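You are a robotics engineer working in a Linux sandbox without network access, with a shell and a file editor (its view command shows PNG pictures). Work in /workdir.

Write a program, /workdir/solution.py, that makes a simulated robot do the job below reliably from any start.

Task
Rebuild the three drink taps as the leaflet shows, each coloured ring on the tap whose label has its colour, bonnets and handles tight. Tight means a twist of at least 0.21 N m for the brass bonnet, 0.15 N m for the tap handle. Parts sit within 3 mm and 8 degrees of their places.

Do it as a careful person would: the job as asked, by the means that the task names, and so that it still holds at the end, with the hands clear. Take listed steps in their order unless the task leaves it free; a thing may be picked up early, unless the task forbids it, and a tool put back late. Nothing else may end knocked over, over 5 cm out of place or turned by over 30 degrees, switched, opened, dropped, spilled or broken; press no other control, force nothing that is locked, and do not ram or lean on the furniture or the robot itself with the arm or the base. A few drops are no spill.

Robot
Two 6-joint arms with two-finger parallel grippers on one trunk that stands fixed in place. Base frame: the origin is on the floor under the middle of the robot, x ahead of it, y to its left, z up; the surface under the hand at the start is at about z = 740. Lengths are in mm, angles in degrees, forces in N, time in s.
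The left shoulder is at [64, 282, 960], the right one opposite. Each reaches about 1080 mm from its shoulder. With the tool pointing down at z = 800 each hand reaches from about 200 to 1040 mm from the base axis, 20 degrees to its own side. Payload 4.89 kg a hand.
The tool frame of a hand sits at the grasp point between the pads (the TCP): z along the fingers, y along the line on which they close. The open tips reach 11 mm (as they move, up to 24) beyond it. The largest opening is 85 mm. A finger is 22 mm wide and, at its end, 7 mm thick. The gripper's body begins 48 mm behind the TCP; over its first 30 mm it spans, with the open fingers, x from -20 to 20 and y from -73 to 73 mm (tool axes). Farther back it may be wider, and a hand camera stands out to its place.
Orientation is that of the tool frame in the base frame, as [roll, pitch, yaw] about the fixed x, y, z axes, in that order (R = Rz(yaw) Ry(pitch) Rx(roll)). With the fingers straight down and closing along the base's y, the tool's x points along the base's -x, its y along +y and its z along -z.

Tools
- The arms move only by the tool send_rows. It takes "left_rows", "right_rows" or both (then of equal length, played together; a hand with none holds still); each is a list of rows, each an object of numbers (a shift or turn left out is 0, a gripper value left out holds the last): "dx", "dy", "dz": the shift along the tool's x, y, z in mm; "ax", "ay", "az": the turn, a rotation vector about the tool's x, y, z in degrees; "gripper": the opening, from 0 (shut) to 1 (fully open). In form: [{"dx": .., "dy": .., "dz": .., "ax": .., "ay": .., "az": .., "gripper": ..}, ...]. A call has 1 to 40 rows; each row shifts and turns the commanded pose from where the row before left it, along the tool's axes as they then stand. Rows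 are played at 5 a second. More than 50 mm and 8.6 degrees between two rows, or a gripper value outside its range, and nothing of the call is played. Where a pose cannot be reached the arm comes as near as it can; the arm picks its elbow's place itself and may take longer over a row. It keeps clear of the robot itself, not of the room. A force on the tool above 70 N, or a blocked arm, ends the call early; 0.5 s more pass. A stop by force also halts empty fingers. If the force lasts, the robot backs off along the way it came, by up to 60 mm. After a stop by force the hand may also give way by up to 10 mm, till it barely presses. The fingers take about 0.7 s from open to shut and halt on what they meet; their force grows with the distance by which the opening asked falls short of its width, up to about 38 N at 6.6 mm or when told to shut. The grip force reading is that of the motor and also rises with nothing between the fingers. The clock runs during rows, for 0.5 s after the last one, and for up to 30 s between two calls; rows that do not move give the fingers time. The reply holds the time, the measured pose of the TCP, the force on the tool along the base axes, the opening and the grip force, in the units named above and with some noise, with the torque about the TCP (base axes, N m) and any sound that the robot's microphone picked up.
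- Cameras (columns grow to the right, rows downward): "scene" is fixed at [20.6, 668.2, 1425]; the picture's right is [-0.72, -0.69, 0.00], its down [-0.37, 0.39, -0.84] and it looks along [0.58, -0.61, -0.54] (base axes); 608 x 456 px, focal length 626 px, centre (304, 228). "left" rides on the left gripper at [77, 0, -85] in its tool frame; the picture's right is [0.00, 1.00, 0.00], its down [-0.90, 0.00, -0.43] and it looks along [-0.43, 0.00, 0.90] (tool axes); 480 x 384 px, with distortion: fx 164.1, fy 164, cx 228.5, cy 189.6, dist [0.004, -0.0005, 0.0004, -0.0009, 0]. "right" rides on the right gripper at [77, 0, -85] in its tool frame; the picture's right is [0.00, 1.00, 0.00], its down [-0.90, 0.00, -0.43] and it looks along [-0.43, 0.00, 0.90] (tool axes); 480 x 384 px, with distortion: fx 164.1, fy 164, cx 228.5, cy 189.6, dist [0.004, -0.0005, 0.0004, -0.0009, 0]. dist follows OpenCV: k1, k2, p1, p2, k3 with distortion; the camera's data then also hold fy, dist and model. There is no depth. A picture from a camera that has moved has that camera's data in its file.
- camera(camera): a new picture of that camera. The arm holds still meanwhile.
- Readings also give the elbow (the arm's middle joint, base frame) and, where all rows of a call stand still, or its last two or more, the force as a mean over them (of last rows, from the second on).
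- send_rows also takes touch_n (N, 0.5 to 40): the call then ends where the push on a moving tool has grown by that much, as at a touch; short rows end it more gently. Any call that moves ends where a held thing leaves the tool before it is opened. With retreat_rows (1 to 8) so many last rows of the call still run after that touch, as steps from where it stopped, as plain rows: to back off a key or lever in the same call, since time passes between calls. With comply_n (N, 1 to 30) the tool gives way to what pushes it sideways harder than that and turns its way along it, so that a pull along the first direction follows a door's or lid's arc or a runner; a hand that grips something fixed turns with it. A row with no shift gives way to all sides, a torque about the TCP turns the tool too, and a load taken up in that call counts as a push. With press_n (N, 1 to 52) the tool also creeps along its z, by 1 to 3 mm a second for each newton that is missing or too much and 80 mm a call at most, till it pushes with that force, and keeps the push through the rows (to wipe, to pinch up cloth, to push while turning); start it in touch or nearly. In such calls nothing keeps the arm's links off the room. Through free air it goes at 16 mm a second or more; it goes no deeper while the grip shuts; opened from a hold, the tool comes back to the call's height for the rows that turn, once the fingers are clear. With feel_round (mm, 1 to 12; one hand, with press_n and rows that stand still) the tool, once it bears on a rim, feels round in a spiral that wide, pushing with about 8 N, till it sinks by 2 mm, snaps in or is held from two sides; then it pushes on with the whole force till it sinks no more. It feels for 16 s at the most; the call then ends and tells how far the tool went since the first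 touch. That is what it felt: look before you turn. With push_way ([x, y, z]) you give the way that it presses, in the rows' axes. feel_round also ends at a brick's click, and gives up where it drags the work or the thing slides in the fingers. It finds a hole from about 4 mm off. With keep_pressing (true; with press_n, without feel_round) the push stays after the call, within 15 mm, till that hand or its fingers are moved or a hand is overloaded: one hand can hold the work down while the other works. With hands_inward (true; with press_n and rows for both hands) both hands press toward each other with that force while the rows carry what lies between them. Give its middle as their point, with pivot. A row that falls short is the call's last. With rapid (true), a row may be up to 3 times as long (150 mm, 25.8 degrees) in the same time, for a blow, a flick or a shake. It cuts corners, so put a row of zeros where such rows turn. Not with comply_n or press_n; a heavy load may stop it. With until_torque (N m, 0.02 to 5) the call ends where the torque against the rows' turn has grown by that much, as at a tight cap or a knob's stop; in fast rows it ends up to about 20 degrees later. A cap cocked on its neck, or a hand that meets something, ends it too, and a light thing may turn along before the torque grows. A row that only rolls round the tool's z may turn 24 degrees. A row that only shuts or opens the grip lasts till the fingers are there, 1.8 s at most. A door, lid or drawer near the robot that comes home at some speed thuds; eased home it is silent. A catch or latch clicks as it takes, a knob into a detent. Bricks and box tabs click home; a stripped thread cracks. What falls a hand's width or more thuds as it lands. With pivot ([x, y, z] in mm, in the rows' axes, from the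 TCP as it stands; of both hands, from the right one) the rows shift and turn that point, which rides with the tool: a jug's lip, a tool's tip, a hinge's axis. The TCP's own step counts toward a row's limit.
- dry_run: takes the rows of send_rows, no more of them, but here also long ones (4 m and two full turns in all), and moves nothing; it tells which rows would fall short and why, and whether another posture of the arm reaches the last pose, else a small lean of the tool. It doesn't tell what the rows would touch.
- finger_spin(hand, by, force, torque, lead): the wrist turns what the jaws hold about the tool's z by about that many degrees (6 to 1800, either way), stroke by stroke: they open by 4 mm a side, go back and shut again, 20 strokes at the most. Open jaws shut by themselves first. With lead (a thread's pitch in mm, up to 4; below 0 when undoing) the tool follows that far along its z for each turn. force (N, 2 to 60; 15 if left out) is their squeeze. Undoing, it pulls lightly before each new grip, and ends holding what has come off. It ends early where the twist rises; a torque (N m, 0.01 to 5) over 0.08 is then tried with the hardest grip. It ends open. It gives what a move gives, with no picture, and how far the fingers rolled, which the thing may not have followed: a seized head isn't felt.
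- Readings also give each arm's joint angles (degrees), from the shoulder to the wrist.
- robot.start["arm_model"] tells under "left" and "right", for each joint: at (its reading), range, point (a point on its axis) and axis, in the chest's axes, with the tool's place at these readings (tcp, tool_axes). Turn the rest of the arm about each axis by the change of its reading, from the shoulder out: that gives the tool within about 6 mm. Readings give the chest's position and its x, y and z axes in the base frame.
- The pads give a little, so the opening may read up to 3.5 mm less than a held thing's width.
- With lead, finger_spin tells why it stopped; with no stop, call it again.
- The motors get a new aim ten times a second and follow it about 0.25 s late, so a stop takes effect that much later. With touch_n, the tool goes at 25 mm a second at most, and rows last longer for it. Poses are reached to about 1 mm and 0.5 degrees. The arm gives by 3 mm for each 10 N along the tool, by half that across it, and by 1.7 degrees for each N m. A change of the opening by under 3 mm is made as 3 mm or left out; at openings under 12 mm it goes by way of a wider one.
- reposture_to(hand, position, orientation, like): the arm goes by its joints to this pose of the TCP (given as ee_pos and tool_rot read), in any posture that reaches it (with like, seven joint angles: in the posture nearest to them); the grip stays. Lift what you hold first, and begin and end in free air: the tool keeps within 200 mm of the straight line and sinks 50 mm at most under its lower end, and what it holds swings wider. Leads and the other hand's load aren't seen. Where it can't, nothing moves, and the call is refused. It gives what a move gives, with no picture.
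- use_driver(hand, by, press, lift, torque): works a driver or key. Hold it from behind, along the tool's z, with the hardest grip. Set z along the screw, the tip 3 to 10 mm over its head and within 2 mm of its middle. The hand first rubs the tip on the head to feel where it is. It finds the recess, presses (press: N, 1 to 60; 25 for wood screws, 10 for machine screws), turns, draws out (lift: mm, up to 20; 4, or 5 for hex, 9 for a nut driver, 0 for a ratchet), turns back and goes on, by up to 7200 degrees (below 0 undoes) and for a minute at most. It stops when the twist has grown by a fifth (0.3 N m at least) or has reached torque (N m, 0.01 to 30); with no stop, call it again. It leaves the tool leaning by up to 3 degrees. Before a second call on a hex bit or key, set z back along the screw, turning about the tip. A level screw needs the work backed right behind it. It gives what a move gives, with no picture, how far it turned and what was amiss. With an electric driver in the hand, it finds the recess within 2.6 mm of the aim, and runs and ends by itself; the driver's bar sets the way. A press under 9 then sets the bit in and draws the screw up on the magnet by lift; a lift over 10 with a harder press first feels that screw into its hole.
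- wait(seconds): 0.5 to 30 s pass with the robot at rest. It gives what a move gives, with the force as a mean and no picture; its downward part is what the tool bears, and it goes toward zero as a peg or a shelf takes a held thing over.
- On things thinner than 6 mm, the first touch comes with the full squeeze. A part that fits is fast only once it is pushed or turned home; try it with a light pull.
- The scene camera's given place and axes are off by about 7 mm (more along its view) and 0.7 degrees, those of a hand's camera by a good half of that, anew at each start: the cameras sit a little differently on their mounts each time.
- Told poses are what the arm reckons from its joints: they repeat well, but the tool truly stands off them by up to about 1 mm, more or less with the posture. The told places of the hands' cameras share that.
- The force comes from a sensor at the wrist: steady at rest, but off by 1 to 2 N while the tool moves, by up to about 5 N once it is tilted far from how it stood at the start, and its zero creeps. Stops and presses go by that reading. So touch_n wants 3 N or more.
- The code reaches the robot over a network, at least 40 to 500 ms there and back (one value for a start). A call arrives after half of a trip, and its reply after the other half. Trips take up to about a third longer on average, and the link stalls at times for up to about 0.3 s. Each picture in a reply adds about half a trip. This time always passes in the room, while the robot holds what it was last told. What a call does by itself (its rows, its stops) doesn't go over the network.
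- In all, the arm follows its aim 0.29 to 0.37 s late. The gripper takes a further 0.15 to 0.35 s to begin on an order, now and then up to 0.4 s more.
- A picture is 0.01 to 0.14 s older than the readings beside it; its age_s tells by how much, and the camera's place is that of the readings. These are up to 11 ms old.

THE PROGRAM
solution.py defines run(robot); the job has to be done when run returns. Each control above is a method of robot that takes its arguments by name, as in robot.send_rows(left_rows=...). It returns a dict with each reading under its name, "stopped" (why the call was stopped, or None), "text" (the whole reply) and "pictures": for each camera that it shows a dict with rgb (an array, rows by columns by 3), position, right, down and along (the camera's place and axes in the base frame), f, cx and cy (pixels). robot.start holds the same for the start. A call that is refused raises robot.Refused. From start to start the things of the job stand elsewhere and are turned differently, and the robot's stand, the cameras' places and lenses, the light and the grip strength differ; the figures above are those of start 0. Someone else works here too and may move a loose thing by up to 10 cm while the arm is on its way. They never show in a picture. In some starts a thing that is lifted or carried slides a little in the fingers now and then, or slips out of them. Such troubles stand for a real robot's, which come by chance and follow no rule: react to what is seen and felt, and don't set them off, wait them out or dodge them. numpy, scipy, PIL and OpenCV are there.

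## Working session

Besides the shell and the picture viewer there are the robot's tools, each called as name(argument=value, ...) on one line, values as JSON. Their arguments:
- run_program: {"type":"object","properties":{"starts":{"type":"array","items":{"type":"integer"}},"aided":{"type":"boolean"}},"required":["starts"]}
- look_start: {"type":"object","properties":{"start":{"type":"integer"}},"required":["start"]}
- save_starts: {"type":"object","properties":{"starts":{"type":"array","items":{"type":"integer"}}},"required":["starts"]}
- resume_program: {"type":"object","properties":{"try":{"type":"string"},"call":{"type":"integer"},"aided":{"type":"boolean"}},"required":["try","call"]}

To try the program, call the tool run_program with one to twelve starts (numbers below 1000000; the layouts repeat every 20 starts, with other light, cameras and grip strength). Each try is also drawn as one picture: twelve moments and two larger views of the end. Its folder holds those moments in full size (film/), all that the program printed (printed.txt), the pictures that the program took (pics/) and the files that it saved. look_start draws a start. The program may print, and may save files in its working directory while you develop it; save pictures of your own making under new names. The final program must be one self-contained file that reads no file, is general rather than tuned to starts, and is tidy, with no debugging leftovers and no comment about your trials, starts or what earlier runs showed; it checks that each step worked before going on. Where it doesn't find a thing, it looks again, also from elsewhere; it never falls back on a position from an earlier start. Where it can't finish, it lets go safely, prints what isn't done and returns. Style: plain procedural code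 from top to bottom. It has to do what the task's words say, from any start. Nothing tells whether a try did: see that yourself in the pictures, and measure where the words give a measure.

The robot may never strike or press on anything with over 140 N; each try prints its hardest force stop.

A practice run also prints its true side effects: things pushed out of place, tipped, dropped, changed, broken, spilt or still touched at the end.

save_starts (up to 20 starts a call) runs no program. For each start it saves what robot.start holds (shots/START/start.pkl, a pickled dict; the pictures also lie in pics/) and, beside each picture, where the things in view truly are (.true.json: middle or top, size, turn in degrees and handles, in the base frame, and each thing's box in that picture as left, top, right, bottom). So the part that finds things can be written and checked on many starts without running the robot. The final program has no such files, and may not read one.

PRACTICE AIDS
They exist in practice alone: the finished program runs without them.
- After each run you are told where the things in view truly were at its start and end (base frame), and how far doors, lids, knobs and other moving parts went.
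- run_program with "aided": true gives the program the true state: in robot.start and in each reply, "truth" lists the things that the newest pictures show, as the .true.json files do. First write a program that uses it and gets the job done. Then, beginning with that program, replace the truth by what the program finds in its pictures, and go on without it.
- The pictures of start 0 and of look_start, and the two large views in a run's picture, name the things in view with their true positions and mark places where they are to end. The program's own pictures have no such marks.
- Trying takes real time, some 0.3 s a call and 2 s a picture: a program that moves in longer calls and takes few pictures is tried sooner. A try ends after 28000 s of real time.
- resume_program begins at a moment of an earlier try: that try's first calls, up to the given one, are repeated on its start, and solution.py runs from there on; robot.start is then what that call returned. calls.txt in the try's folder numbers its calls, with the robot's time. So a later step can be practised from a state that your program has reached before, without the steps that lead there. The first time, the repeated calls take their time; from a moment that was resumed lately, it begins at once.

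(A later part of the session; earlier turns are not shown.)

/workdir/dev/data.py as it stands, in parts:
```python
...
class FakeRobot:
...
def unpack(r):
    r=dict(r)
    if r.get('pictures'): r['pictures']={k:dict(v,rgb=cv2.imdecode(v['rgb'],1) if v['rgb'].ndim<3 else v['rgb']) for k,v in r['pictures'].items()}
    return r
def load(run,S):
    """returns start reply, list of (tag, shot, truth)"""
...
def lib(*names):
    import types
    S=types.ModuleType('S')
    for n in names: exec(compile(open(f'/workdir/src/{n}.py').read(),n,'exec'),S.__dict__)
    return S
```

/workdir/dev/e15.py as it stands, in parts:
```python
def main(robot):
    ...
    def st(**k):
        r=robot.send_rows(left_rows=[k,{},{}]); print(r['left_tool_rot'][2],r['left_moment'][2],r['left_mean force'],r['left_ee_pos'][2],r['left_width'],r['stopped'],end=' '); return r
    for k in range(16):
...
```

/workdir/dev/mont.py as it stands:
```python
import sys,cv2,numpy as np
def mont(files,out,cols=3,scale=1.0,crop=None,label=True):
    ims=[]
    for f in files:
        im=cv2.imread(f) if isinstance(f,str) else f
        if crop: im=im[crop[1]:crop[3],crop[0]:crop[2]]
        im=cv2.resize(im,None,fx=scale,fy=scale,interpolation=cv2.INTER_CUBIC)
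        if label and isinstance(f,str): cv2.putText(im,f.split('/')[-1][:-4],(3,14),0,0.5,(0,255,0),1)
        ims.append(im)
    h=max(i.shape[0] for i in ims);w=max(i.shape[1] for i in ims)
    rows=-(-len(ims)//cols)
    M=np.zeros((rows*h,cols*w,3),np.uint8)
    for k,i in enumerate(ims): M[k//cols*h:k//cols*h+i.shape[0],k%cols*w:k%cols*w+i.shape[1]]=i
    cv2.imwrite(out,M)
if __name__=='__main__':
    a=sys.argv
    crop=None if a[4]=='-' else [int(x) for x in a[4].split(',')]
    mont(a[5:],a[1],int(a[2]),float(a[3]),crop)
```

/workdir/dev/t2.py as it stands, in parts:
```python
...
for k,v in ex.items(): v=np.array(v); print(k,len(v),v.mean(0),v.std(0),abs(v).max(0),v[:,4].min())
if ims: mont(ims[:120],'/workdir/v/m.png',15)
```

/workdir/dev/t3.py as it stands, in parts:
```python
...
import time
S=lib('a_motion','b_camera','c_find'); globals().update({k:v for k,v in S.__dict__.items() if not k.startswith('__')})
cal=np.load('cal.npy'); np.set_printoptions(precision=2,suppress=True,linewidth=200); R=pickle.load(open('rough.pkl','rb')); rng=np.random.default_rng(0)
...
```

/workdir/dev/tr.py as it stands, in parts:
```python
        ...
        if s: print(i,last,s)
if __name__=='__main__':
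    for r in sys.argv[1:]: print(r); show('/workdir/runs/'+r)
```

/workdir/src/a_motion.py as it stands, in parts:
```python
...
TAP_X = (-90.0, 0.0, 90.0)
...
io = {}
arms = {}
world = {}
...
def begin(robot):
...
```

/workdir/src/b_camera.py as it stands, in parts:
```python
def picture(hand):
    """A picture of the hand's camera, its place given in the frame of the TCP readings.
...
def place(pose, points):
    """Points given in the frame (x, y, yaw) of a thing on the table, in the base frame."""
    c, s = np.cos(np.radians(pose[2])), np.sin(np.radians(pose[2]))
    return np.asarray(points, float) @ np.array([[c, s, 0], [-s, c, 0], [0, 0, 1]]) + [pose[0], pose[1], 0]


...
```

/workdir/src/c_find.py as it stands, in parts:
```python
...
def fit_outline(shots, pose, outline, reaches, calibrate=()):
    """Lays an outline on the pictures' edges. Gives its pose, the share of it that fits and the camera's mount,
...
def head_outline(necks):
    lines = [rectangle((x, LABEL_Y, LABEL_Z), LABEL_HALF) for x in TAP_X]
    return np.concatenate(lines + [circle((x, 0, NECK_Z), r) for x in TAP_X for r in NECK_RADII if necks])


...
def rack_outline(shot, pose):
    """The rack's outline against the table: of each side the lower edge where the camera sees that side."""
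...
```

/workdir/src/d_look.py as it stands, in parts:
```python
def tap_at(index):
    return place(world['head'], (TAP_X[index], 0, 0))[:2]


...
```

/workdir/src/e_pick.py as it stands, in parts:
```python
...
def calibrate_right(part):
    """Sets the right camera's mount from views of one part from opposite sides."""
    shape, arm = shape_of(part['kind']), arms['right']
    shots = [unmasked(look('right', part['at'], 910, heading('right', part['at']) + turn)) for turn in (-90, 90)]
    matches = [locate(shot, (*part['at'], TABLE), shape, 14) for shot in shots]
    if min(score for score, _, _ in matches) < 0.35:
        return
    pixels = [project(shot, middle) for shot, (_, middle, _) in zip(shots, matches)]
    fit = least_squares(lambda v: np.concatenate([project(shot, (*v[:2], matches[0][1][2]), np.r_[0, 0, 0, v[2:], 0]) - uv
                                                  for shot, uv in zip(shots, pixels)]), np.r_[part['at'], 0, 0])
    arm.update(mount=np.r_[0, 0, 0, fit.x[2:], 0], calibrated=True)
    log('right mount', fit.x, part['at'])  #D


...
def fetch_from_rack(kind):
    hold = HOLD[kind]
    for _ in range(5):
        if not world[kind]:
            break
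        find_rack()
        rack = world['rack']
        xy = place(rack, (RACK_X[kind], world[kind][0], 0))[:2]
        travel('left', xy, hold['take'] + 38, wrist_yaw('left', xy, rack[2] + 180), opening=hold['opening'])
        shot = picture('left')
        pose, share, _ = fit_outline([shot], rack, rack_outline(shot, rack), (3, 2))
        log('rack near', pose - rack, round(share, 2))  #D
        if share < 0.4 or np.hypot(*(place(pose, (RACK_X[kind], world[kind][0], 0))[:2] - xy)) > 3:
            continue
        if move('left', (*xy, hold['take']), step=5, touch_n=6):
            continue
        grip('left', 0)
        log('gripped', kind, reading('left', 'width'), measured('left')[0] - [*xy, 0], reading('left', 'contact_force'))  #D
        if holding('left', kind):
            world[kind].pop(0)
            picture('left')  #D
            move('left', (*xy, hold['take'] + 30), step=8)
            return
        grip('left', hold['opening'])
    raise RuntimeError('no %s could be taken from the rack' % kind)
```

```bash
cd /workdir/dev && cat > t4.py <<'EOF'
from data import *
import re
from scipy.spatial.transform import Rotation as Rot
np.set_printoptions(precision=1,suppress=True,linewidth=200)
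for run in sorted(glob.glob('/workdir/runs/02[02]_start*')):
    log=pickle.load(open(run+'/log.pkl','rb')); T=None; out=[]
    for i,(n,kw,r) in enumerate(log):
        if n=='camera': T=r.get('truth')
        if n=='note' and kw[0].startswith('right mount'): out.append(kw[0][:60])
        if n=='note' and kw[0].startswith('take right'):
            v=[float(x) for x in re.findall(r'-?\d+\.?\d*(?:e-?\d+)?',kw[0])]
            at=np.array(v[:2]); xy=at+v[2:4]
            t=min(T,key=lambda t:np.hypot(*(np.array(t['centre'][:2])-xy)))
            e=Rot.from_euler('z',-v[4],degrees=True).apply([*(xy-t['centre'][:2]),0])[:2]
            s=f"{t['name'][:6]} {e} {v[5]} {v[6]}"
            if np.hypot(*e)<15: out.append(s)
    print(run[-3:],' | '.join(out[:6]))
EOF
python t4.py; python - <<'EOF'
import pickle
log=pickle.load(open('/workdir/runs/022_start132/log.pkl','rb'))
for n,kw,r in log:
    if n=='camera': print(r['truth'][:3]); break
EOF
```

```text
120 right mount [ 580.44 -323.83   -0.     -0.  ] [ 580.44 -322. | nylon  [ 1.  -0.3] 0.91 0.98 | nylon  [1.6 0.2] 0.97 0.9 | brass  [2.3 0.1] 0.91 0.6
125 right mount [ 722.45 -282.5     3.89    4.53] [ 721.67 -282. | brass  [3.  0.3] 0.76 0.96 | yellow [ 2.2 -0.5] 0.92 0.83 | yellow [ 1.8 -0.3] 0.93 0.81
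127 right mount [ 673.28 -204.33   -1.9    -3.25] [ 672.5  -204. | nylon  [-1.9 -1.2] 0.92 0.85 | brass  [-1.3 -0.5] 0.88 0.54 | red ri [-1.8 -1.2] 0.88 0.83
129 right mount [ 720.78 -136.89   -3.62   -1.54] [ 720.   -136. | nylon  [-0.1  0.4] 0.93 0.67 | nylon  [1.3 0.1] 0.96 0.67 | red ri [ 0.4 -0.2] 0.92 0.65
121 right mount [823.46   7.94   5.13   7.12] [823.     7.25] | nylon  [2.  0.2] 0.89 1.0 | nylon  [0.9 0.6] 0.98 0.96 | nylon  [0.6 0.9] 0.97 0.96 | brass  [0.9 0.7] 0.93 0.9 | blue r [1.9 1.1] 0.95 0.94
122 right mount [ 631.29 -258.54   -2.75   -1.34] [ 631.   -258. | nylon  [ 2.8 -0.2] 0.93 0.85 | nylon  [3.3 0.7] 0.98 0.73 | yellow [ 2.9 -0.3] 0.87 0.77
123 right mount [ 713.14 -178.23   -1.92    0.84] [ 712.75 -177. | nylon  [0.  0.8] 0.92 0.77 | brass  [0.7 0.8] 0.91 0.5 | blue r [0.  0.9] 0.91 0.73 | blue r [0.7 0.4] 0.91 0.77 | red ri [0.8 1.2] 0.91 0.75
124 right mount [ 700.63 -166.44   -4.8     0.78] [ 699.75 -167. | yellow [ 1.9 -0.6] 0.86 0.94
126 right mount [ 734.05 -215.63    4.24   -3.13] [ 734.25 -215. | nylon  [0.9 0.8] 0.98 1.0 | brass  [0.7 0.7] 0.91 0.62 | brass  [0.5 0.7] 0.91 0.71 | brass  [0.4 0.7] 0.92 0.73
128 right mount [ 634.3  -253.42    5.36    6.17] [ 634.5 -254.  | nylon  [1.1 0.6] 0.92 0.96 | nylon  [1.3 1. ] 0.95 0.98 | brass  [2. 1.] 0.92 0.65
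130 right mount [ 719.27 -189.57   -0.05    4.26] [ 719.25 -190. | brass  [1.7 0.4] 0.9 1.0 | blue r [1.  0.3] 0.93 0.98
[{'name': 'tap head', 'centre': [516.0, 8.0, 796.0], 'size': [290.0, 160.0, 112.0], 'yaw': 168.0, 'tilt': 0, 'foot_top_z': [740.0, 852.0]}, {'name': 'tap lever', 'centre': [606.0, 255.0, 777.0], 'size': [13.0, 13.0, 64.0], 'yaw': -56.0, 'tilt': 0, 'foot_top_z': [745.0, 808.0]}, {'name': 'nylon bush', 'centre': [716.0, -103.0, 744.0], 'size': [21.0, 20.0, 8.0], 'yaw': 148.0, 'tilt': 0, 'foot_top_z': [740.0, 748.0]}]Traceback (most recent call last):
  File "/workdir/dev/t4.py", line 13, in <module>
    t=min(T,key=lambda t:np.hypot(*(np.array(t['centre'][:2])-xy)))
ValueError: min() iterable argument is empty
```

```bash
cd /workdir && for d in runs/02[02]_start*; do echo "# ${d##*_start} $(grep 'in hand' $d/log.txt | sed 's/.*in hand //' | awk '{gsub(/[\[\]]/,""); printf "(%s %s x%.1f) ", $1,$2,$3}')"; done; for d in runs/02[02]_start*; do echo "# ${d##*_start} $(grep 'lowered' $d/log.txt | sed 's/.*lowered //' | awk '{gsub(/[\[\]]/,""); printf "%.1f ", $3}')"; done
```

```text
# 120 (0.29 0.44 x-0.1) (0.31 0.67 x0.1) (0.29 0.69 x0.9) (0.88 0.83 x0.6) (0.86 0.85 x0.5) (0.86 0.83 x0.7) (0.78 0.73 x0.8) (0.8 0.73 x0.3) (0.8 0.73 x0.5) 
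# 125 (0.46 0.75 x0.3) (0.51 0.79 x0.3) (0.55 0.75 x-0.2) (0.87 0.81 x-0.2) (0.86 0.73 x0.6) (0.89 0.85 x0.2) (0.75 0.81 x-0.1) (0.79 0.81 x0.0) (0.82 0.83 x0.2) 
# 127 (0.44 0.79 x-0.1) (0.48 0.73 x2.6) (0.48 0.73 x0.5) (0.85 0.85 x-0.2) (0.84 0.69 x0.9) (0.85 0.79 x0.3) (0.76 0.83 x0.5) (0.8 0.77 x0.1) (0.8 0.85 x0.6) 
# 129 (0.3 0.29 x0.2) (0.34 0.67 x0.5) (0.37 0.65 x0.6) (0.84 0.81 x0.5) (0.83 0.77 x-0.5) (0.84 0.65 x0.0) (0.76 0.92 x-0.1) (0.76 0.94 x-0.2) (0.79 0.85 x-0.4) 
# 121 (0.44 0.71 x0.7) (0.38 0.21 x2.3) (0.42 0.27 x1.5) (0.87 0.67 x-0.2) (0.78 0.69 x-0.2) (0.82 0.88 x0.2) (0.79 0.83 x1.1) (0.77 0.92 x-0.6) (0.8 0.94 x0.4) 
# 122 (0.52 0.71 x0.1) (0.56 0.73 x0.5) (0.62 0.73 x-0.1) (0.89 0.73 x-0.1) (0.85 0.73 x-0.5) (0.89 0.92 x0.2) (0.73 0.85 x-0.4) (0.79 0.75 x0.3) (0.78 0.79 x0.0) 
# 123 (0.4 0.73 x-0.1) (0.39 0.62 x0.1) (0.41 0.73 x0.5) (0.84 0.75 x-0.3) (0.83 0.77 x0.2) (0.84 0.75 x-1.2) (0.75 0.75 x-0.0) (0.75 0.75 x0.2) (0.77 0.85 x0.4) 
# 124 (0.33 0.52 x-0.1) (0.44 0.73 x0.1) (0.36 0.58 x0.1) (0.74 0.75 x0.3) (0.73 0.58 x-1.0) (0.76 0.81 x0.5) (0.75 0.79 x-0.1) (0.72 0.73 x0.3) (0.76 0.79 x0.9) 
# 126 (0.43 0.73 x0.1) (0.45 0.71 x-0.3) (0.44 0.73 x0.4) (0.88 0.85 x-0.6) (0.85 0.85 x0.5) (0.87 0.85 x0.2) (0.74 0.79 x0.8) (0.73 0.75 x0.2) (0.77 0.81 x0.7) 
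# 128 (0.4 0.56 x0.1) (0.39 0.67 x1.2) (0.41 0.67 x0.5) (0.8 0.81 x-0.6) (0.83 0.9 x0.5) (0.84 0.79 x0.1) (0.78 0.85 x0.5) (0.77 0.85 x0.1) (0.75 0.81 x0.1) 
# 130 (0.25 0.12 x2.6) (0.27 0.62 x0.1) (0.27 0.6 x-0.2) (0.87 0.79 x1.6) (0.84 0.73 x1.2) (0.86 0.75 x1.0) (0.75 0.75 x0.2) (0.78 0.73 x-0.1) (0.81 0.77 x-0.1) 
# 131 (0.37 0.27 x1.0) (0.37 0.35 x-0.4) (0.43 0.23 x1.1) (0.87 0.77 x-0.0) (0.87 0.81 x0.6) (0.88 0.85 x0.6) (0.73 0.67 x0.3) (0.79 0.73 x1.3) (0.78 0.77 x-0.0) 
# 132 (0.53 0.71 x1.0) (0.51 0.75 x-0.3) (0.53 0.75 x1.2) (0.82 0.79 x0.2) (0.82 0.69 x-0.6) 
# 133 (0.41 0.77 x0.7) (0.43 0.71 x-0.3) (0.39 0.73 x0.7) (0.87 0.83 x-0.3) (0.87 0.85 x1.1) (0.88 0.88 x0.2) (0.76 0.81 x0.4) (0.8 0.83 x1.2) (0.8 0.83 x0.5) 
# 134 (0.33 0.56 x-0.2) (0.3 0.67 x-0.1) (0.3 0.33 x0.2) (0.71 0.52 x-0.4) (0.65 0.71 x0.7) (0.73 0.56 x0.1) (0.76 0.83 x0.4) (0.79 0.79 x0.4) (0.78 0.79 x0.9) 
# 135 (0.39 0.77 x-0.1) (0.39 0.79 x0.1) (0.35 0.83 x0.7) (0.85 0.85 x0.5) (0.84 0.81 x0.2) (0.86 0.83 x0.6) (0.75 0.79 x-0.1) (0.81 0.83 x2.0) (0.83 0.88 x0.6) 
# 120 0.9 0.8 1.6 -0.3 -0.1 0.0 -0.4 -1.1 -0.6 0.1 25.5 0.2 0.7 -0.1 0.4 
# 125 1.5 10.8 0.5 -0.9 0.8 1.0 -0.7 -0.6 -0.7 27.1 25.5 25.8 1.0 9.6 0.7 
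# 127 0.6 1.1 0.9 -0.1 -1.6 0.1 -0.6 25.9 10.0 0.0 26.7 26.4 0.5 0.4 0.3 0.5 
# 129 1.2 0.9 1.5 -0.4 0.0 -0.1 0.1 -0.8 -0.9 26.1 0.0 26.6 0.7 0.1 1.5 
# 121 0.9 1.2 10.6 0.2 -0.6 -0.1 25.4 -0.7 -0.3 -0.9 0.7 25.6 0.5 0.9 0.2 9.5 
# 122 0.3 1.4 0.6 -0.4 -0.3 -0.2 -0.3 -0.8 -0.7 25.7 0.0 0.1 9.3 0.8 0.2 
# 123 10.7 10.4 0.6 39.8 39.5 39.3 -0.9 -0.8 -1.0 -0.5 -0.8 -0.2 0.4 0.6 0.4 0.1 -0.1 
# 124 0.7 1.1 0.5 0.1 0.2 -0.1 -1.2 0.0 -0.6 0.3 0.0 0.4 0.4 0.4 1.3 
# 126 1.5 1.3 1.1 -0.5 0.3 -0.8 -0.7 -0.8 -0.9 0.1 27.1 26.1 9.1 0.6 -0.5 
# 128 0.6 1.4 1.0 0.7 -0.5 0.4 -0.2 -0.8 -0.2 0.2 0.4 -0.4 9.2 0.3 9.1 
# 130 1.3 0.9 1.2 0.4 -0.1 -0.5 -1.2 -0.2 -0.2 0.4 -0.5 0.1 0.1 0.1 -0.1 
# 131 1.3 0.8 1.0 -0.1 0.1 -0.1 -1.1 -0.5 -0.8 15.3 26.7 25.8 1.4 -0.1 10.1 
# 132 0.6 7.8 6.5 0.7 -0.5 -0.4 -1.2 -0.9 
# 133 0.2 1.8 6.1 -0.4 0.4 -0.2 0.1 -0.7 -0.9 25.5 0.9 0.1 0.7 0.7 9.3 
# 134 1.2 0.4 0.1 0.7 -0.5 -0.7 -1.0 -0.5 -0.6 -0.1 0.0 26.0 1.0 0.9 0.4 
# 135 0.5 0.6 0.6 -0.3 -0.1 -0.3 -0.6 -0.7 -1.1 -0.2 -2.2 26.5 9.1 9.8 8.9 
```

```bash
cd /workdir && grep -A14 "== bush 0" runs/022_start123/log.txt | cut -c1-200; grep -A22 "== bush 1" runs/022_start121/log.txt | cut -c1-200;  grep -A12 "== bonnet 1" runs/020_start127/log.txt | cut -c1-200; grep -B2 -A12 "== ring\|ring 0" runs/022_start131/log.txt | cut -c1-200 | head -30
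```

```text
[109|134|153s] == bush 0
[112|138|157s] take left bush [674.   39.5] [0.13 0.32] -131 0.97 0.94 blue
[115|142|162s] gripped 20.5 [  0.07  -0.52 764.9 ]
[120|148|166s] head 0 0.54 [0.03 2.49]
[120|149|166s] in hand 0.4 0.73 [-0.12  0.02]
[122|152|169s] lowered [ 0.26  0.03 39.8 ] [0.4, 0.1, 0.7] stopped in row 3 (left hand): the force 
[123|154|186s] felt 3 [ 0.56 -2.57 39.5 ] [0.4, 1.7, 5.4] 
[125|157|189s] lowered [ 0.26 -0.17 39.5 ] [-0.4, -0.7, 1.5] stopped in row 3 (left hand): the force 
[126|159|206s] felt 4 [ 1.36 -0.57 39.4 ] [-0.3, -0.4, 6.6] 
[128|162|209s] lowered [ 0.06 -0.17 39.3 ] [-0.3, -0.1, 1.0] stopped in row 3 (left hand): the force 
[129|164|225s] felt 6 [-0.54  1.53  0.1 ] [-0.1, 0.1, 1.1] stopped in row 5 (left hand): it sank and bears again, or is
[134|170|230s] == bush 1
[137|174|233s] take left bush [723.5   -1.75] [0.15 0.51] -88 0.99 0.81 blue
[140|178|238s] gripped 20.9 [  0.15   0.14 764.5 ]
[145|184|243s] head 1 0.91 [0.82 1.36]
[150|183|280s] == bush 1
[155|189|294s] take right bush [ 716.   -238.25] [ 1.84 -1.36] -71 0.98 0.96 blue
[158|193|300s] gripped 20.9 [ -0.14   0.21 765.5 ]
[169|205|326s] take left bush [ 635. -150.] [-0.03  1.73] 0 0.95 1.0 blue
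[172|209|332s] gripped 20.9 [  0.43  -0.13 764.8 ]
[177|215|338s] head 1 0.97 [0.2  0.08]
[177|216|338s] in hand 0.38 0.21 [ 2.27 -0.68]
[179|219|345s] lowered [-0.02 -0.41 -0.6 ] [0.6, 0.3, 1.6] stopped in row 17 (left hand): the force
[184|225|351s] == bush 2
[189|231|365s] take right bush [ 770.25 -277.25] [ 1.78 -2.04] -69 0.97 0.96 blue
[192|235|371s] gripped 20.5 [ -0.33   0.59 765.  ]
[203|247|395s] take left bush [ 640. -145.] [-0.23  0.02] 0 0.98 0.88 blue
[206|251|401s] gripped 20.5 [  0.13  -0.22 764.8 ]
[211|257|407s] head 2 0.96 [0.05 0.27]
[211|258|407s] in hand 0.42 0.27 [ 1.52 -0.3 ]
[213|261|414s] lowered [ 0.37 -0.06 -0.1 ] [-0.7, -0.3, 2.5] stopped in row 17 (left hand): the force
[218|267|420s] == bonnet 0
[221|271|426s] take left bonnet [ 721.25 -101.25] [-0.21  0.31] 76 0.92 0.83 yellow
[224|275|433s] gripped 30.4 [ -0.04  -0.06 766.2 ]
[229|281|439s] head 0 0.88 [ 0.35 -0.07]
[229|282|439s] in hand 0.87 0.67 [-0.21  0.12]
[231|285|444s] lowered [ 1.05  0.44 25.4 ] [0.2, 0.7, 1.6] stopped in row 9 (left hand): the force 
[232|287|452s] felt 3 [-1.95 -0.46  8.9 ] [-0.1, 0.1, -0.3] stopped in row 5 (left hand): it sank and bears again, or is
[222|277|410s] == bonnet 1
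[225|281|416s] take left bonnet [ 477.72 -290.72] [0.69 0.35] 15 0.94 0.92 yellow
[228|285|422s] gripped 30.7 [ -0.71  -0.13 766.3 ]
[233|291|431s] head 1 0.99 [-0.01 -0.08]
[233|292|431s] in hand 0.84 0.69 [ 0.89 -0.11]
[235|295|436s] lowered [ 0.47 -0.8  25.9 ] [0.2, -0.2, 1.3] stopped in row 9 (left hand): the force 
[236|297|444s] felt 3 [-1.53 -2.9  10.2 ] [0.2, -0.3, 1.5] stopped in row 5 (left hand): it sank and bears again, or is
[237|299|445s] lowered [-1.03 -2.5  10.  ] [0.7, 0.1, 0.9] stopped in row 3 (left hand): the force 
[238|301|449s] felt 4 [-1.03 -2.2   1.8 ] [-0.5, 0.3, 0.7] stopped in row 5 (left hand): it sank and bears again, or is
[239|303|452s] stroke 9 [ -1.98  -2.47 878.2 ] -181 0.01 [-1.2, 0.1, 2.9] 
[243|308|466s] stroke 15 [  0.42   0.03 870.  ] -185 0.04 [0.2, -0.7, 2.4] 
[247|313|479s] stroke 15 [  0.12   0.13 867.3 ] -185 0.03 [0.3, -1.3, 2.4] 
[251|318|492s] stroke 15 [  0.22  -0.07 864.5 ] -185 0.02 [0.2, -0.8, 2.6] 
[329|411|605s] curve [0.23, 0.32, 0.3, 0.3, 0.28, 0.17, 0.2, 0.21, 0.11, 0.32, 0.25, 0.26, 0.28, 0.2, 0.06, 0.28, 0.41]
[329|412|605s] turned 1166
[334|418|613s] == blue ring 0
[337|422|617s] take left blue ring [ 648.25 -146.  ] [0.21 0.23] -44 0.92 0.81 blue
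[340|426|623s] gripped 23.1 [ -0.56   0.27 766.4 ]
[342|429|623s] SOUND heard thud
[343|431|625s] travel stopped stopped in row 1 (left hand): the held thing left the tool; the commanded pose is now the measured one [ 648.6 -141.7  945.9]
[343|432|625s] LOST blue ring [ 648.6 -141.7  945.9] 0.0
[348|438|632s] == blue ring 0
[353|444|644s] take right blue ring [ 688.5  -178.75] [-0.14 -2.08] -130 0.91 0.92 blue
[356|448|650s] gripped 23.1 [  0.64   0.23 766.1 ]
[367|460|672s] take left blue ring [ 645. -135.] [0.88 1.64] 1 0.93 0.96 blue
[370|464|678s] gripped 23.7 [ -0.28   0.06 765.5 ]
[375|470|684s] head 0 0.95 [0.14 0.36]
[375|471|684s] in hand 0.73 0.67 [0.28 0.1 ]
[377|474|688s] lowered [ 0.39 -0.17 15.3 ] [-0.1, 1.6, 0.9] stopped in row 8 (left hand): the force 
[378|476|695s] felt 3 [-1.11 -0.47 -0.2 ] [0.2, 1.4, 0.6] stopped in row 5 (left hand): it sank and bears again, or is
[383|482|700s] == red ring 1
[388|488|711s] take right red ring [ 655.25 -201.25] [ 1.48 -1.85] -72 0.94 0.79 red
[391|492|717s] gripped 23.7 [  0.27  -0.   766.  ]
[402|504|739s] take left red ring [ 635. -150.] [-0.44  2.  ] 0 0.94 0.67 red
```

```bash
cd /workdir/dev && cat > pic.py <<'EOF'
# pic.py out cols scale crop run:idx ...   (nearest camera entry at or before idx)
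from data import *
def get(run,idx):
    d=glob.glob(f'/workdir/runs/{run}*')[0] if '_' in run else sorted(glob.glob(f'/workdir/runs/*_start{run}'))[-1]
    log=pickle.load(open(d+'/log.pkl','rb'))
    while log[idx][0]!='camera': idx-=1
    r=unpack(log[idx][2]); im=np.ascontiguousarray(list(r['pictures'].values())[0]['rgb'][...,::-1])
    return im,r,idx
if __name__=='__main__':
    a=sys.argv; ims=[]; crop=None if a[4]=='-' else [int(x) for x in a[4].split(',')]
    for s in a[5:]:
        run,idx=s.split(':'); im,r,i=get(run,int(idx))
        if crop: im=im[crop[1]:crop[3],crop[0]:crop[2]]
        im=cv2.resize(im,None,fx=float(a[3]),fy=float(a[3]),interpolation=cv2.INTER_CUBIC); cv2.putText(im,f'{run}:{i}',(3,14),0,0.5,(0,255,0),1); ims.append(im)
    mont(ims,'/workdir/v/'+a[1],int(a[2]))
EOF
python pic.py a.png 2 2 60,20,400,300 022_start123:148 022_start123:184 022_start121:281 020_start127:291; python - <<'EOF'
from pic import *
for i in (30,148,184,220,260):
    im,r,k=get('022_start123',i); print(k,[ (t['centre'],t['yaw']) for t in r['truth'] if 'head' in t['name']])
EOF
grep -h " head [0-9]" ../runs/02[02]_start*/log.txt | awk '{gsub(/[\[\]]/," "); d=sqrt($5*$5+$6*$6); if ($4<0.8|| d>1.2) printf "%s(%.1f) ", $4,d}'
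```

```text
29 [([493.0, -49.0, 796.0], -175.0)]
147 [([493.0, -49.0, 796.0], -175.0)]
183 [([493.0, -49.0, 796.0], -175.0)]
214 [([493.0, -49.0, 796.0], -175.0)]
258 [([493.0, -49.0, 796.0], -175.0)]
0.82(1.2) 0.76(0.5) 0.77(0.2) 0.72(0.3) 0.65(3.2) 0.68(0.6) 0.54(2.5) 0.91(1.6) 0.78(0.5) 0.79(0.3) 0.79(0.5) 0.79(1.5) 0.78(0.3) 0.76(0.4) 
```

View /workdir/v/a.png

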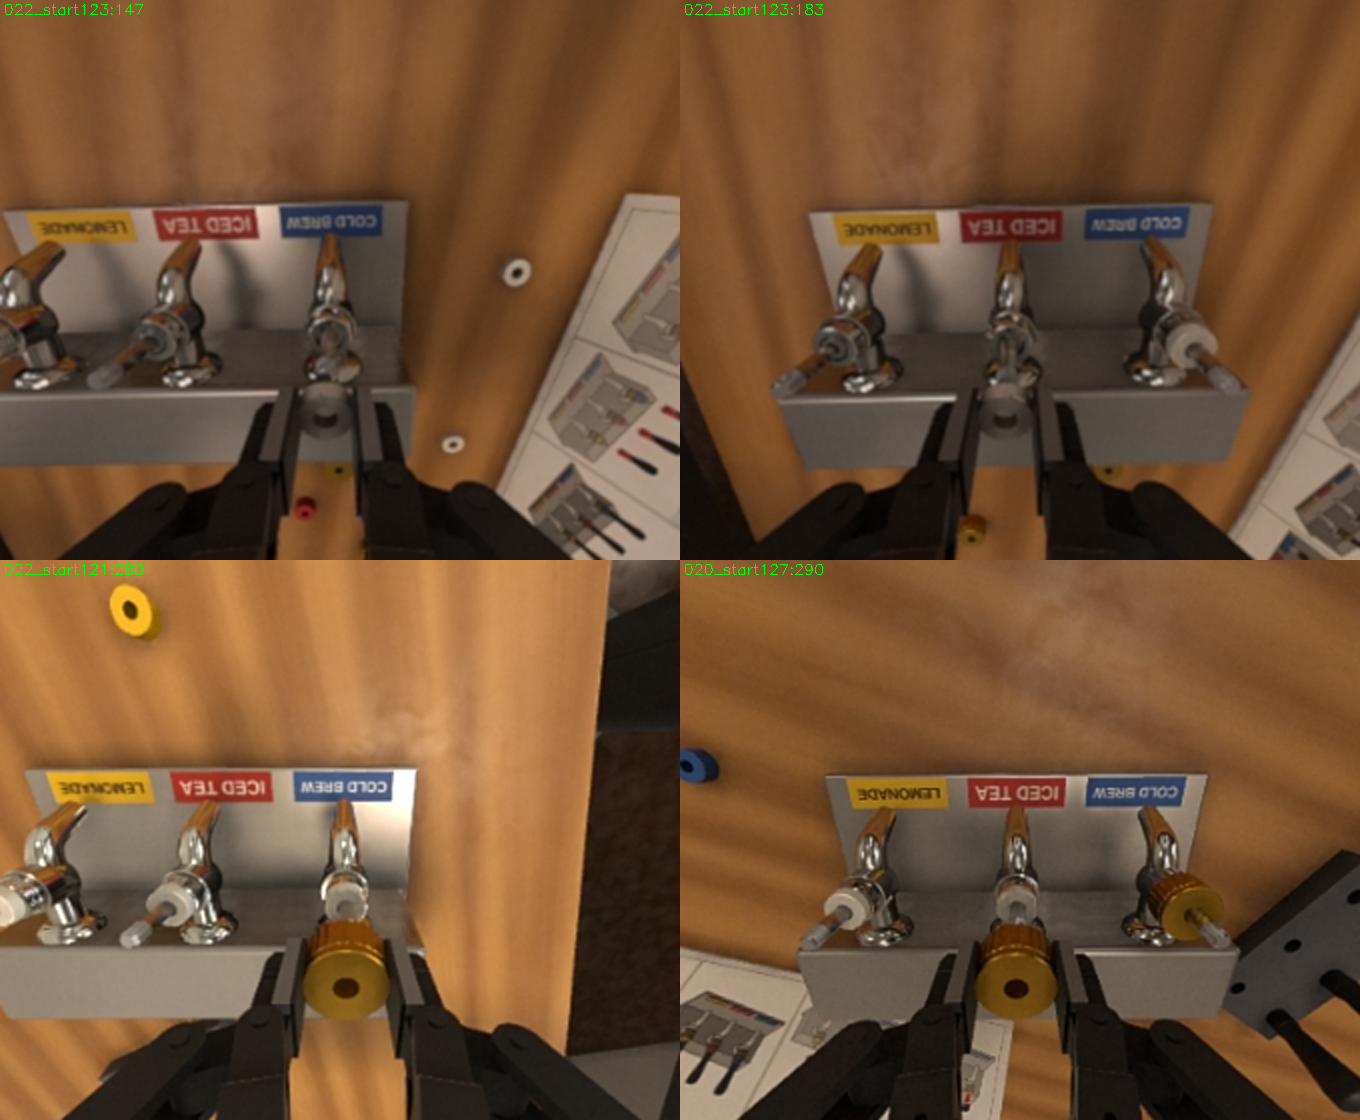

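```bash
cd /workdir/dev && cat > t5.py <<'EOF'
from data import *
import re
np.set_printoptions(precision=1,suppress=True,linewidth=200)
S=lib('a_motion','b_camera','c_find','d_look')
def nums(s): return [float(x) for x in re.findall(r'-?\d+\.?\d*(?:e[-+]?\d+)?',s)]
def replay(run):
    """yields (note text, last shot, truth) with the mount set as logged"""
    log=pickle.load(open(run+'/log.pkl','rb')); rb=FakeRobot(unpack(log[0][2])); S.begin(rb); S.world.clear(); sh=T=None
    for i,(n,kw,r) in enumerate(log[1:],1):
        if n=='camera':
            r=unpack(r); rb.camera=lambda camera,r=r: r; sh=S.picture(kw['camera']); T=r.get('truth')
        elif n=='note':
            if kw[0].startswith('calibrated'):
                v=nums(kw[0]); S.world['head']=np.array(v[:3]); S.arms['left']['mount']=np.array(v[4:10])
            yield i,kw[0],sh,T
        else: S.io['reply']=r
if __name__=='__main__':
  for run in sorted(glob.glob('/workdir/runs/02[02]_start*')):
    out=[]; sh_all=[]
    for i,t,sh,T in replay(run):
        if re.match(r'head \d',t):
            k=int(t[5]); res=[]
            for reaches in ((1.5,1.2),(4,2,1.5)):
                pose,share,_=S.fit_outline([sh],S.world['head'],S.head_outline(False),reaches)
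                res.append((share,np.hypot(*(S.place(pose,(S.TAP_X[k],0,0))[:2]-S.tap_at(k))),pose))
            sh_all.append(res[0][0])
            if abs(res[0][1]-res[1][1])>0.5 or res[0][0]<0.75: out.append(f'{i}: n {res[0][0]:.2f} {res[0][1]:.1f} w {res[1][0]:.2f} {res[1][1]:.1f}')
            best=max(res,key=lambda r:r[0])
            if best[1]>0.6: S.world['head']=best[2]
        if t.startswith('rack ['): S.world['rack']=np.array(nums(t)[:3])
        if t.startswith('rack near'):
            res=[]
            for reaches in ((1.5,1.2),(3,2)):
                pose,share,_=S.fit_outline([sh],S.world['rack'],S.rack_outline(sh,S.world['rack']),reaches)
                res.append((share,np.hypot(*(pose-S.world['rack'])[:2])))
            if max(res[0][1],res[1][1])>1.5 or res[0][0]<0.45: out.append(f'R{i}: n {res[0][0]:.2f} {res[0][1]:.1f} w {res[1][0]:.2f} {res[1][1]:.1f}')
    print(run[-3:],f'min {min(sh_all):.2f}',' | '.join(out))
EOF
python t5.py; sed -i "s/            t=min(T,key/            if not T: continue\n            t=min(T,key/" t4.py; python t4.py | tail -5
```

```text
120 min 0.62 R59: n 0.69 0.5 w 0.80 2.3 | R86: n 0.78 1.7 w 0.78 1.7 | R113: n 0.73 1.2 w 0.84 2.7 | 123: n 0.67 1.0 w 0.82 1.3 | 146: n 0.62 1.5 w 0.95 5.4 | R661: n 0.43 0.7 w 0.53 1.1
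125 min 0.85 R58: n 0.78 1.0 w 0.82 2.8
127 min 0.80 
129 min 0.77 
121 min 0.77 
122 min 0.72 144: n 0.72 0.4 w 1.00 2.5
123 min 0.54 67: n 0.73 0.3 w 0.72 0.3 | 96: n 0.70 0.3 w 0.63 3.2 | R115: n 0.84 1.5 w 0.84 1.5 | 125: n 0.71 1.0 w 0.71 1.0 | 148: n 0.54 1.9 w 0.90 4.8
124 min 0.70 R111: n 0.82 1.7 w 0.82 1.7 | 121: n 0.70 0.3 w 0.87 0.8
126 min 0.79 R111: n 0.73 0.2 w 0.82 2.0
128 min 0.78 R648: n 0.44 0.5 w 0.51 0.5
130 min 0.84 
131 min 0.85 R57: n 0.69 2.1 w 0.76 1.9 | R111: n 0.71 1.6 w 0.75 1.6
132 min 0.74 67: n 0.74 0.2 w 0.78 0.4 | R113: n 0.69 2.2 w 0.67 2.1
133 min 0.86 122: n 0.91 0.3 w 0.82 0.9
134 min 0.78 R111: n 0.81 1.7 w 0.81 1.6
135 min 0.88 
131 right mount [ 702.15 -163.05   -3.34   -0.61] [ 702.25 -162. | nylon  [0.5 0.6] 0.94 0.75 | brass  [1.7 0.7] 0.95 0.77 | brass  [1.6 1.2] 0.9 0.54 | red ri [1.6 1.3] 0.94 0.79
132 right mount [ 671.56 -286.73    3.     -3.78] [ 670.5  -286. | brass  [ 4.9 -1.4] 0.81 0.25 | brass  [ 5.5 -0.3] 0.76 0.23 | brass  [5.9 0.2] 0.79 0.23 | brass  [ 5.3 -1.5] 0.77 0.31 | brass  [ 7.1 -0.4] 0.78 0.27
133 right mount [ 828.42 -282.67    3.3    -0.65] [ 829. -282.] | nylon  [0.9 1.1] 0.88 0.96 | brass  [-1.4  1.3] 0.93 0.9 | brass  [-1.3  0.8] 0.92 0.69 | brass  [-1.4  0.4] 0.91 0.62 | brass  [-1.5  1.4] 0.9 0.71
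134 right mount [ 700.81 -304.68   -0.34    1.61] [ 701. -304.] | nylon  [ 0.5 -0.8] 0.98 0.9 | red ri [ 0.4 -0.5] 0.92 0.85
135 right mount [ 474.26 -342.07    0.93    0.35] [ 474.75 -341. | brass  [ 1.6 -0.6] 0.79 1.0 | blue r [ 1.9 -0.8] 0.95 0.81
```

```bash
cd /workdir/dev && grep -E "head|calibrated|rack" ../runs/020_start120/log.txt | cut -c1-150 | head -20; cat > t6.py <<'EOF'
from t5 import *
for run in ('020_start120','022_start123'):
  for i,t,sh,T in replay('/workdir/runs/'+run):
    if re.match(r'head \d',t) and i<260:
        k=int(t[5]); H=[x for x in T if 'head' in x['name']][0]; s=''
        for reaches in ((1.5,1.2),(4,2,1.5),(6,4,2,1.5)):
            pose,share,_=S.fit_outline([sh],S.world['head'],S.head_outline(False),reaches)
            s+=f" {share:.2f} {S.place(pose,(S.TAP_X[k],0,0))[:2]-S.tap_at(k)}"
        print(i,k,S.arms['left']['offsets'][-1],np.median(S.arms['left']['offsets'],axis=0),'age',sh['age_s'],S.io['reply']['left_tool_rot'],H['centre'][:2],H['yaw'],s)
EOF
python t6.py
```

```text
[15|16|22s] rough {'head': ([640., 105., 273.]), 'rack': ([640., 370., 100.]), 'leaflet': ([790.,  10.,   0.])}
[46|48|63s] calibrated [633.01 101.93 273.82] 0.7166163141993958 [-0.04  0.05 -0.05 -3.09 -1.4  -7.54]
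[49|55|69s] rack [638.63 369.48 279.34] 0.65
[52|59|73s] rack near [ 2.15  0.84 -0.3 ] 0.78
[60|69|83s] head 0 0.8 [ 0.23 -0.27]
[70|82|98s] rack [638.62 369.01 279.32] 0.62
[73|86|101s] rack near [-1.16  1.15 -0.06] 0.78
[81|96|112s] head 1 0.83 [ 0.29 -0.05]
[91|109|127s] rack [638.99 369.13 279.14] 0.67
[94|113|130s] rack near [-2.56  0.83  0.11] 0.84
[102|123|141s] head 2 0.82 [ 0.58 -1.07]
[120|146|165s] head 0 0.97 [-0.25 -0.04]
[162|197|232s] head 1 0.99 [-0.09  0.13]
[196|239|294s] head 2 0.99 [-0.74  0.25]
[214|263|319s] head 0 0.96 [ 0.3  -0.39]
[251|311|392s] head 1 1.0 [ 0.1  -0.32]
[304|377|502s] head 2 1.0 [-0.03  0.23]
[356|440|600s] head 0 0.97 [-0.65  0.39]
[382|473|637s] head 1 0.99 [-0.26 -0.05]
[401|499|667s] head 2 0.97 [-0.94  0.14]
69 0 [ 0.3 -0.4  0.5] [ 0.3 -0.5  0.6] age 0.109 [180.0, -0.1, -86.0] [653.0, 103.0] -86.0  0.80 [ 0.2 -0.3] 0.80 [ 0.2 -0.3] 0.78 [ 0.1 -0.3]
96 1 [ 0.5 -0.5  0.4] [ 0.3 -0.5  0.6] age 0.112 [-179.9, 0.0, -86.3] [653.0, 103.0] -86.0  0.80 [ 0.3 -0. ] 0.83 [ 0.3 -0.1] 0.85 [ 0.3 -0.1]
123 2 [ 0.5 -0.5  0.5] [ 0.3 -0.5  0.5] age 0.094 [179.9, -0.1, -86.2] [653.0, 103.0] -86.0  0.67 [ 0.5 -0.9] 0.82 [ 0.6 -1.2] 0.82 [ 0.5 -1.2]
146 0 [ 0.2 -0.4  0.8] [ 0.3 -0.5  0.6] age 0.101 [179.6, 0.0, -176.5] [653.0, 103.0] -86.0  0.97 [-0.2 -0. ] 0.97 [-0.2 -0. ] 0.97 [-0.2 -0.1]
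197 1 [ 0.3 -0.6  0.7] [ 0.3 -0.5  0.6] age 0.081 [180.0, 0.0, -176.2] [653.0, 103.0] -86.0  0.99 [-0.1  0.2] 0.99 [-0.1  0.1] 1.00 [-0.1  0.1]
239 2 [ 0.1 -0.   0.6] [ 0.3 -0.4  0.6] age 0.103 [-179.9, 0.0, -176.2] [653.0, 103.0] -86.0  0.97 [-0.7  0.4] 0.99 [-0.8  0.3] 0.99 [-0.7  0.3]
67 0 [-0.4 -0.2  1.2] [-0.6  0.   1. ] age 0.05 [180.0, -0.2, -174.5] [493.0, -49.0] -175.0  0.73 [ 0.2 -0.2] 0.72 [ 0.2 -0.2] 0.63 [-0.3 -2.6]
96 1 [-0.5 -0.1  1.3] [-0.6  0.   1. ] age 0.025 [180.0, 0.1, -174.5] [493.0, -49.0] -175.0  0.70 [0.1 0.2] 0.63 [-0.9 -3.1] 0.67 [-1.  -3.1]
125 2 [-0.7 -0.1  1.3] [-0.6  0.   1. ] age 0.041 [179.8, -0.1, -175.9] [493.0, -49.0] -175.0  0.71 [-0.9 -0.4] 0.71 [-0.9 -0.4] 0.71 [ 0.9 -0.6]
148 0 [-0.9  0.1  0.9] [-0.6  0.   1. ] age 0.045 [-179.6, -0.2, 94.4] [493.0, -49.0] -175.0  0.88 [-0.3  0.2] 0.90 [-0.2  0.3] 0.87 [-0.2  0.3]
184 1 [-0.6  0.   1.3] [-0.7  0.   1. ] age 0.052 [-179.9, 0.1, 94.5] [493.0, -49.0] -175.0  0.92 [-0.1  0.2] 0.92 [-0.1  0.2] 0.91 [-0.1  0.2]
235 2 [-0.7 -0.   1.2] [-0.7 -0.   1. ] age 0.048 [-180.0, -0.1, 95.8] [493.0, -49.0] -175.0  0.99 [-0.3  0.5] 0.99 [-0.2  0.5] 0.99 [-0.2  0.5]
259 0 [-0.5 -0.   0.8] [-0.6 -0.   1.1] age 0.031 [-179.9, -0.1, 95.6] [493.0, -49.0] -175.0  0.95 [0. 0.] 0.96 [-0. -0.] 0.96 [ 0. -0.]
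```

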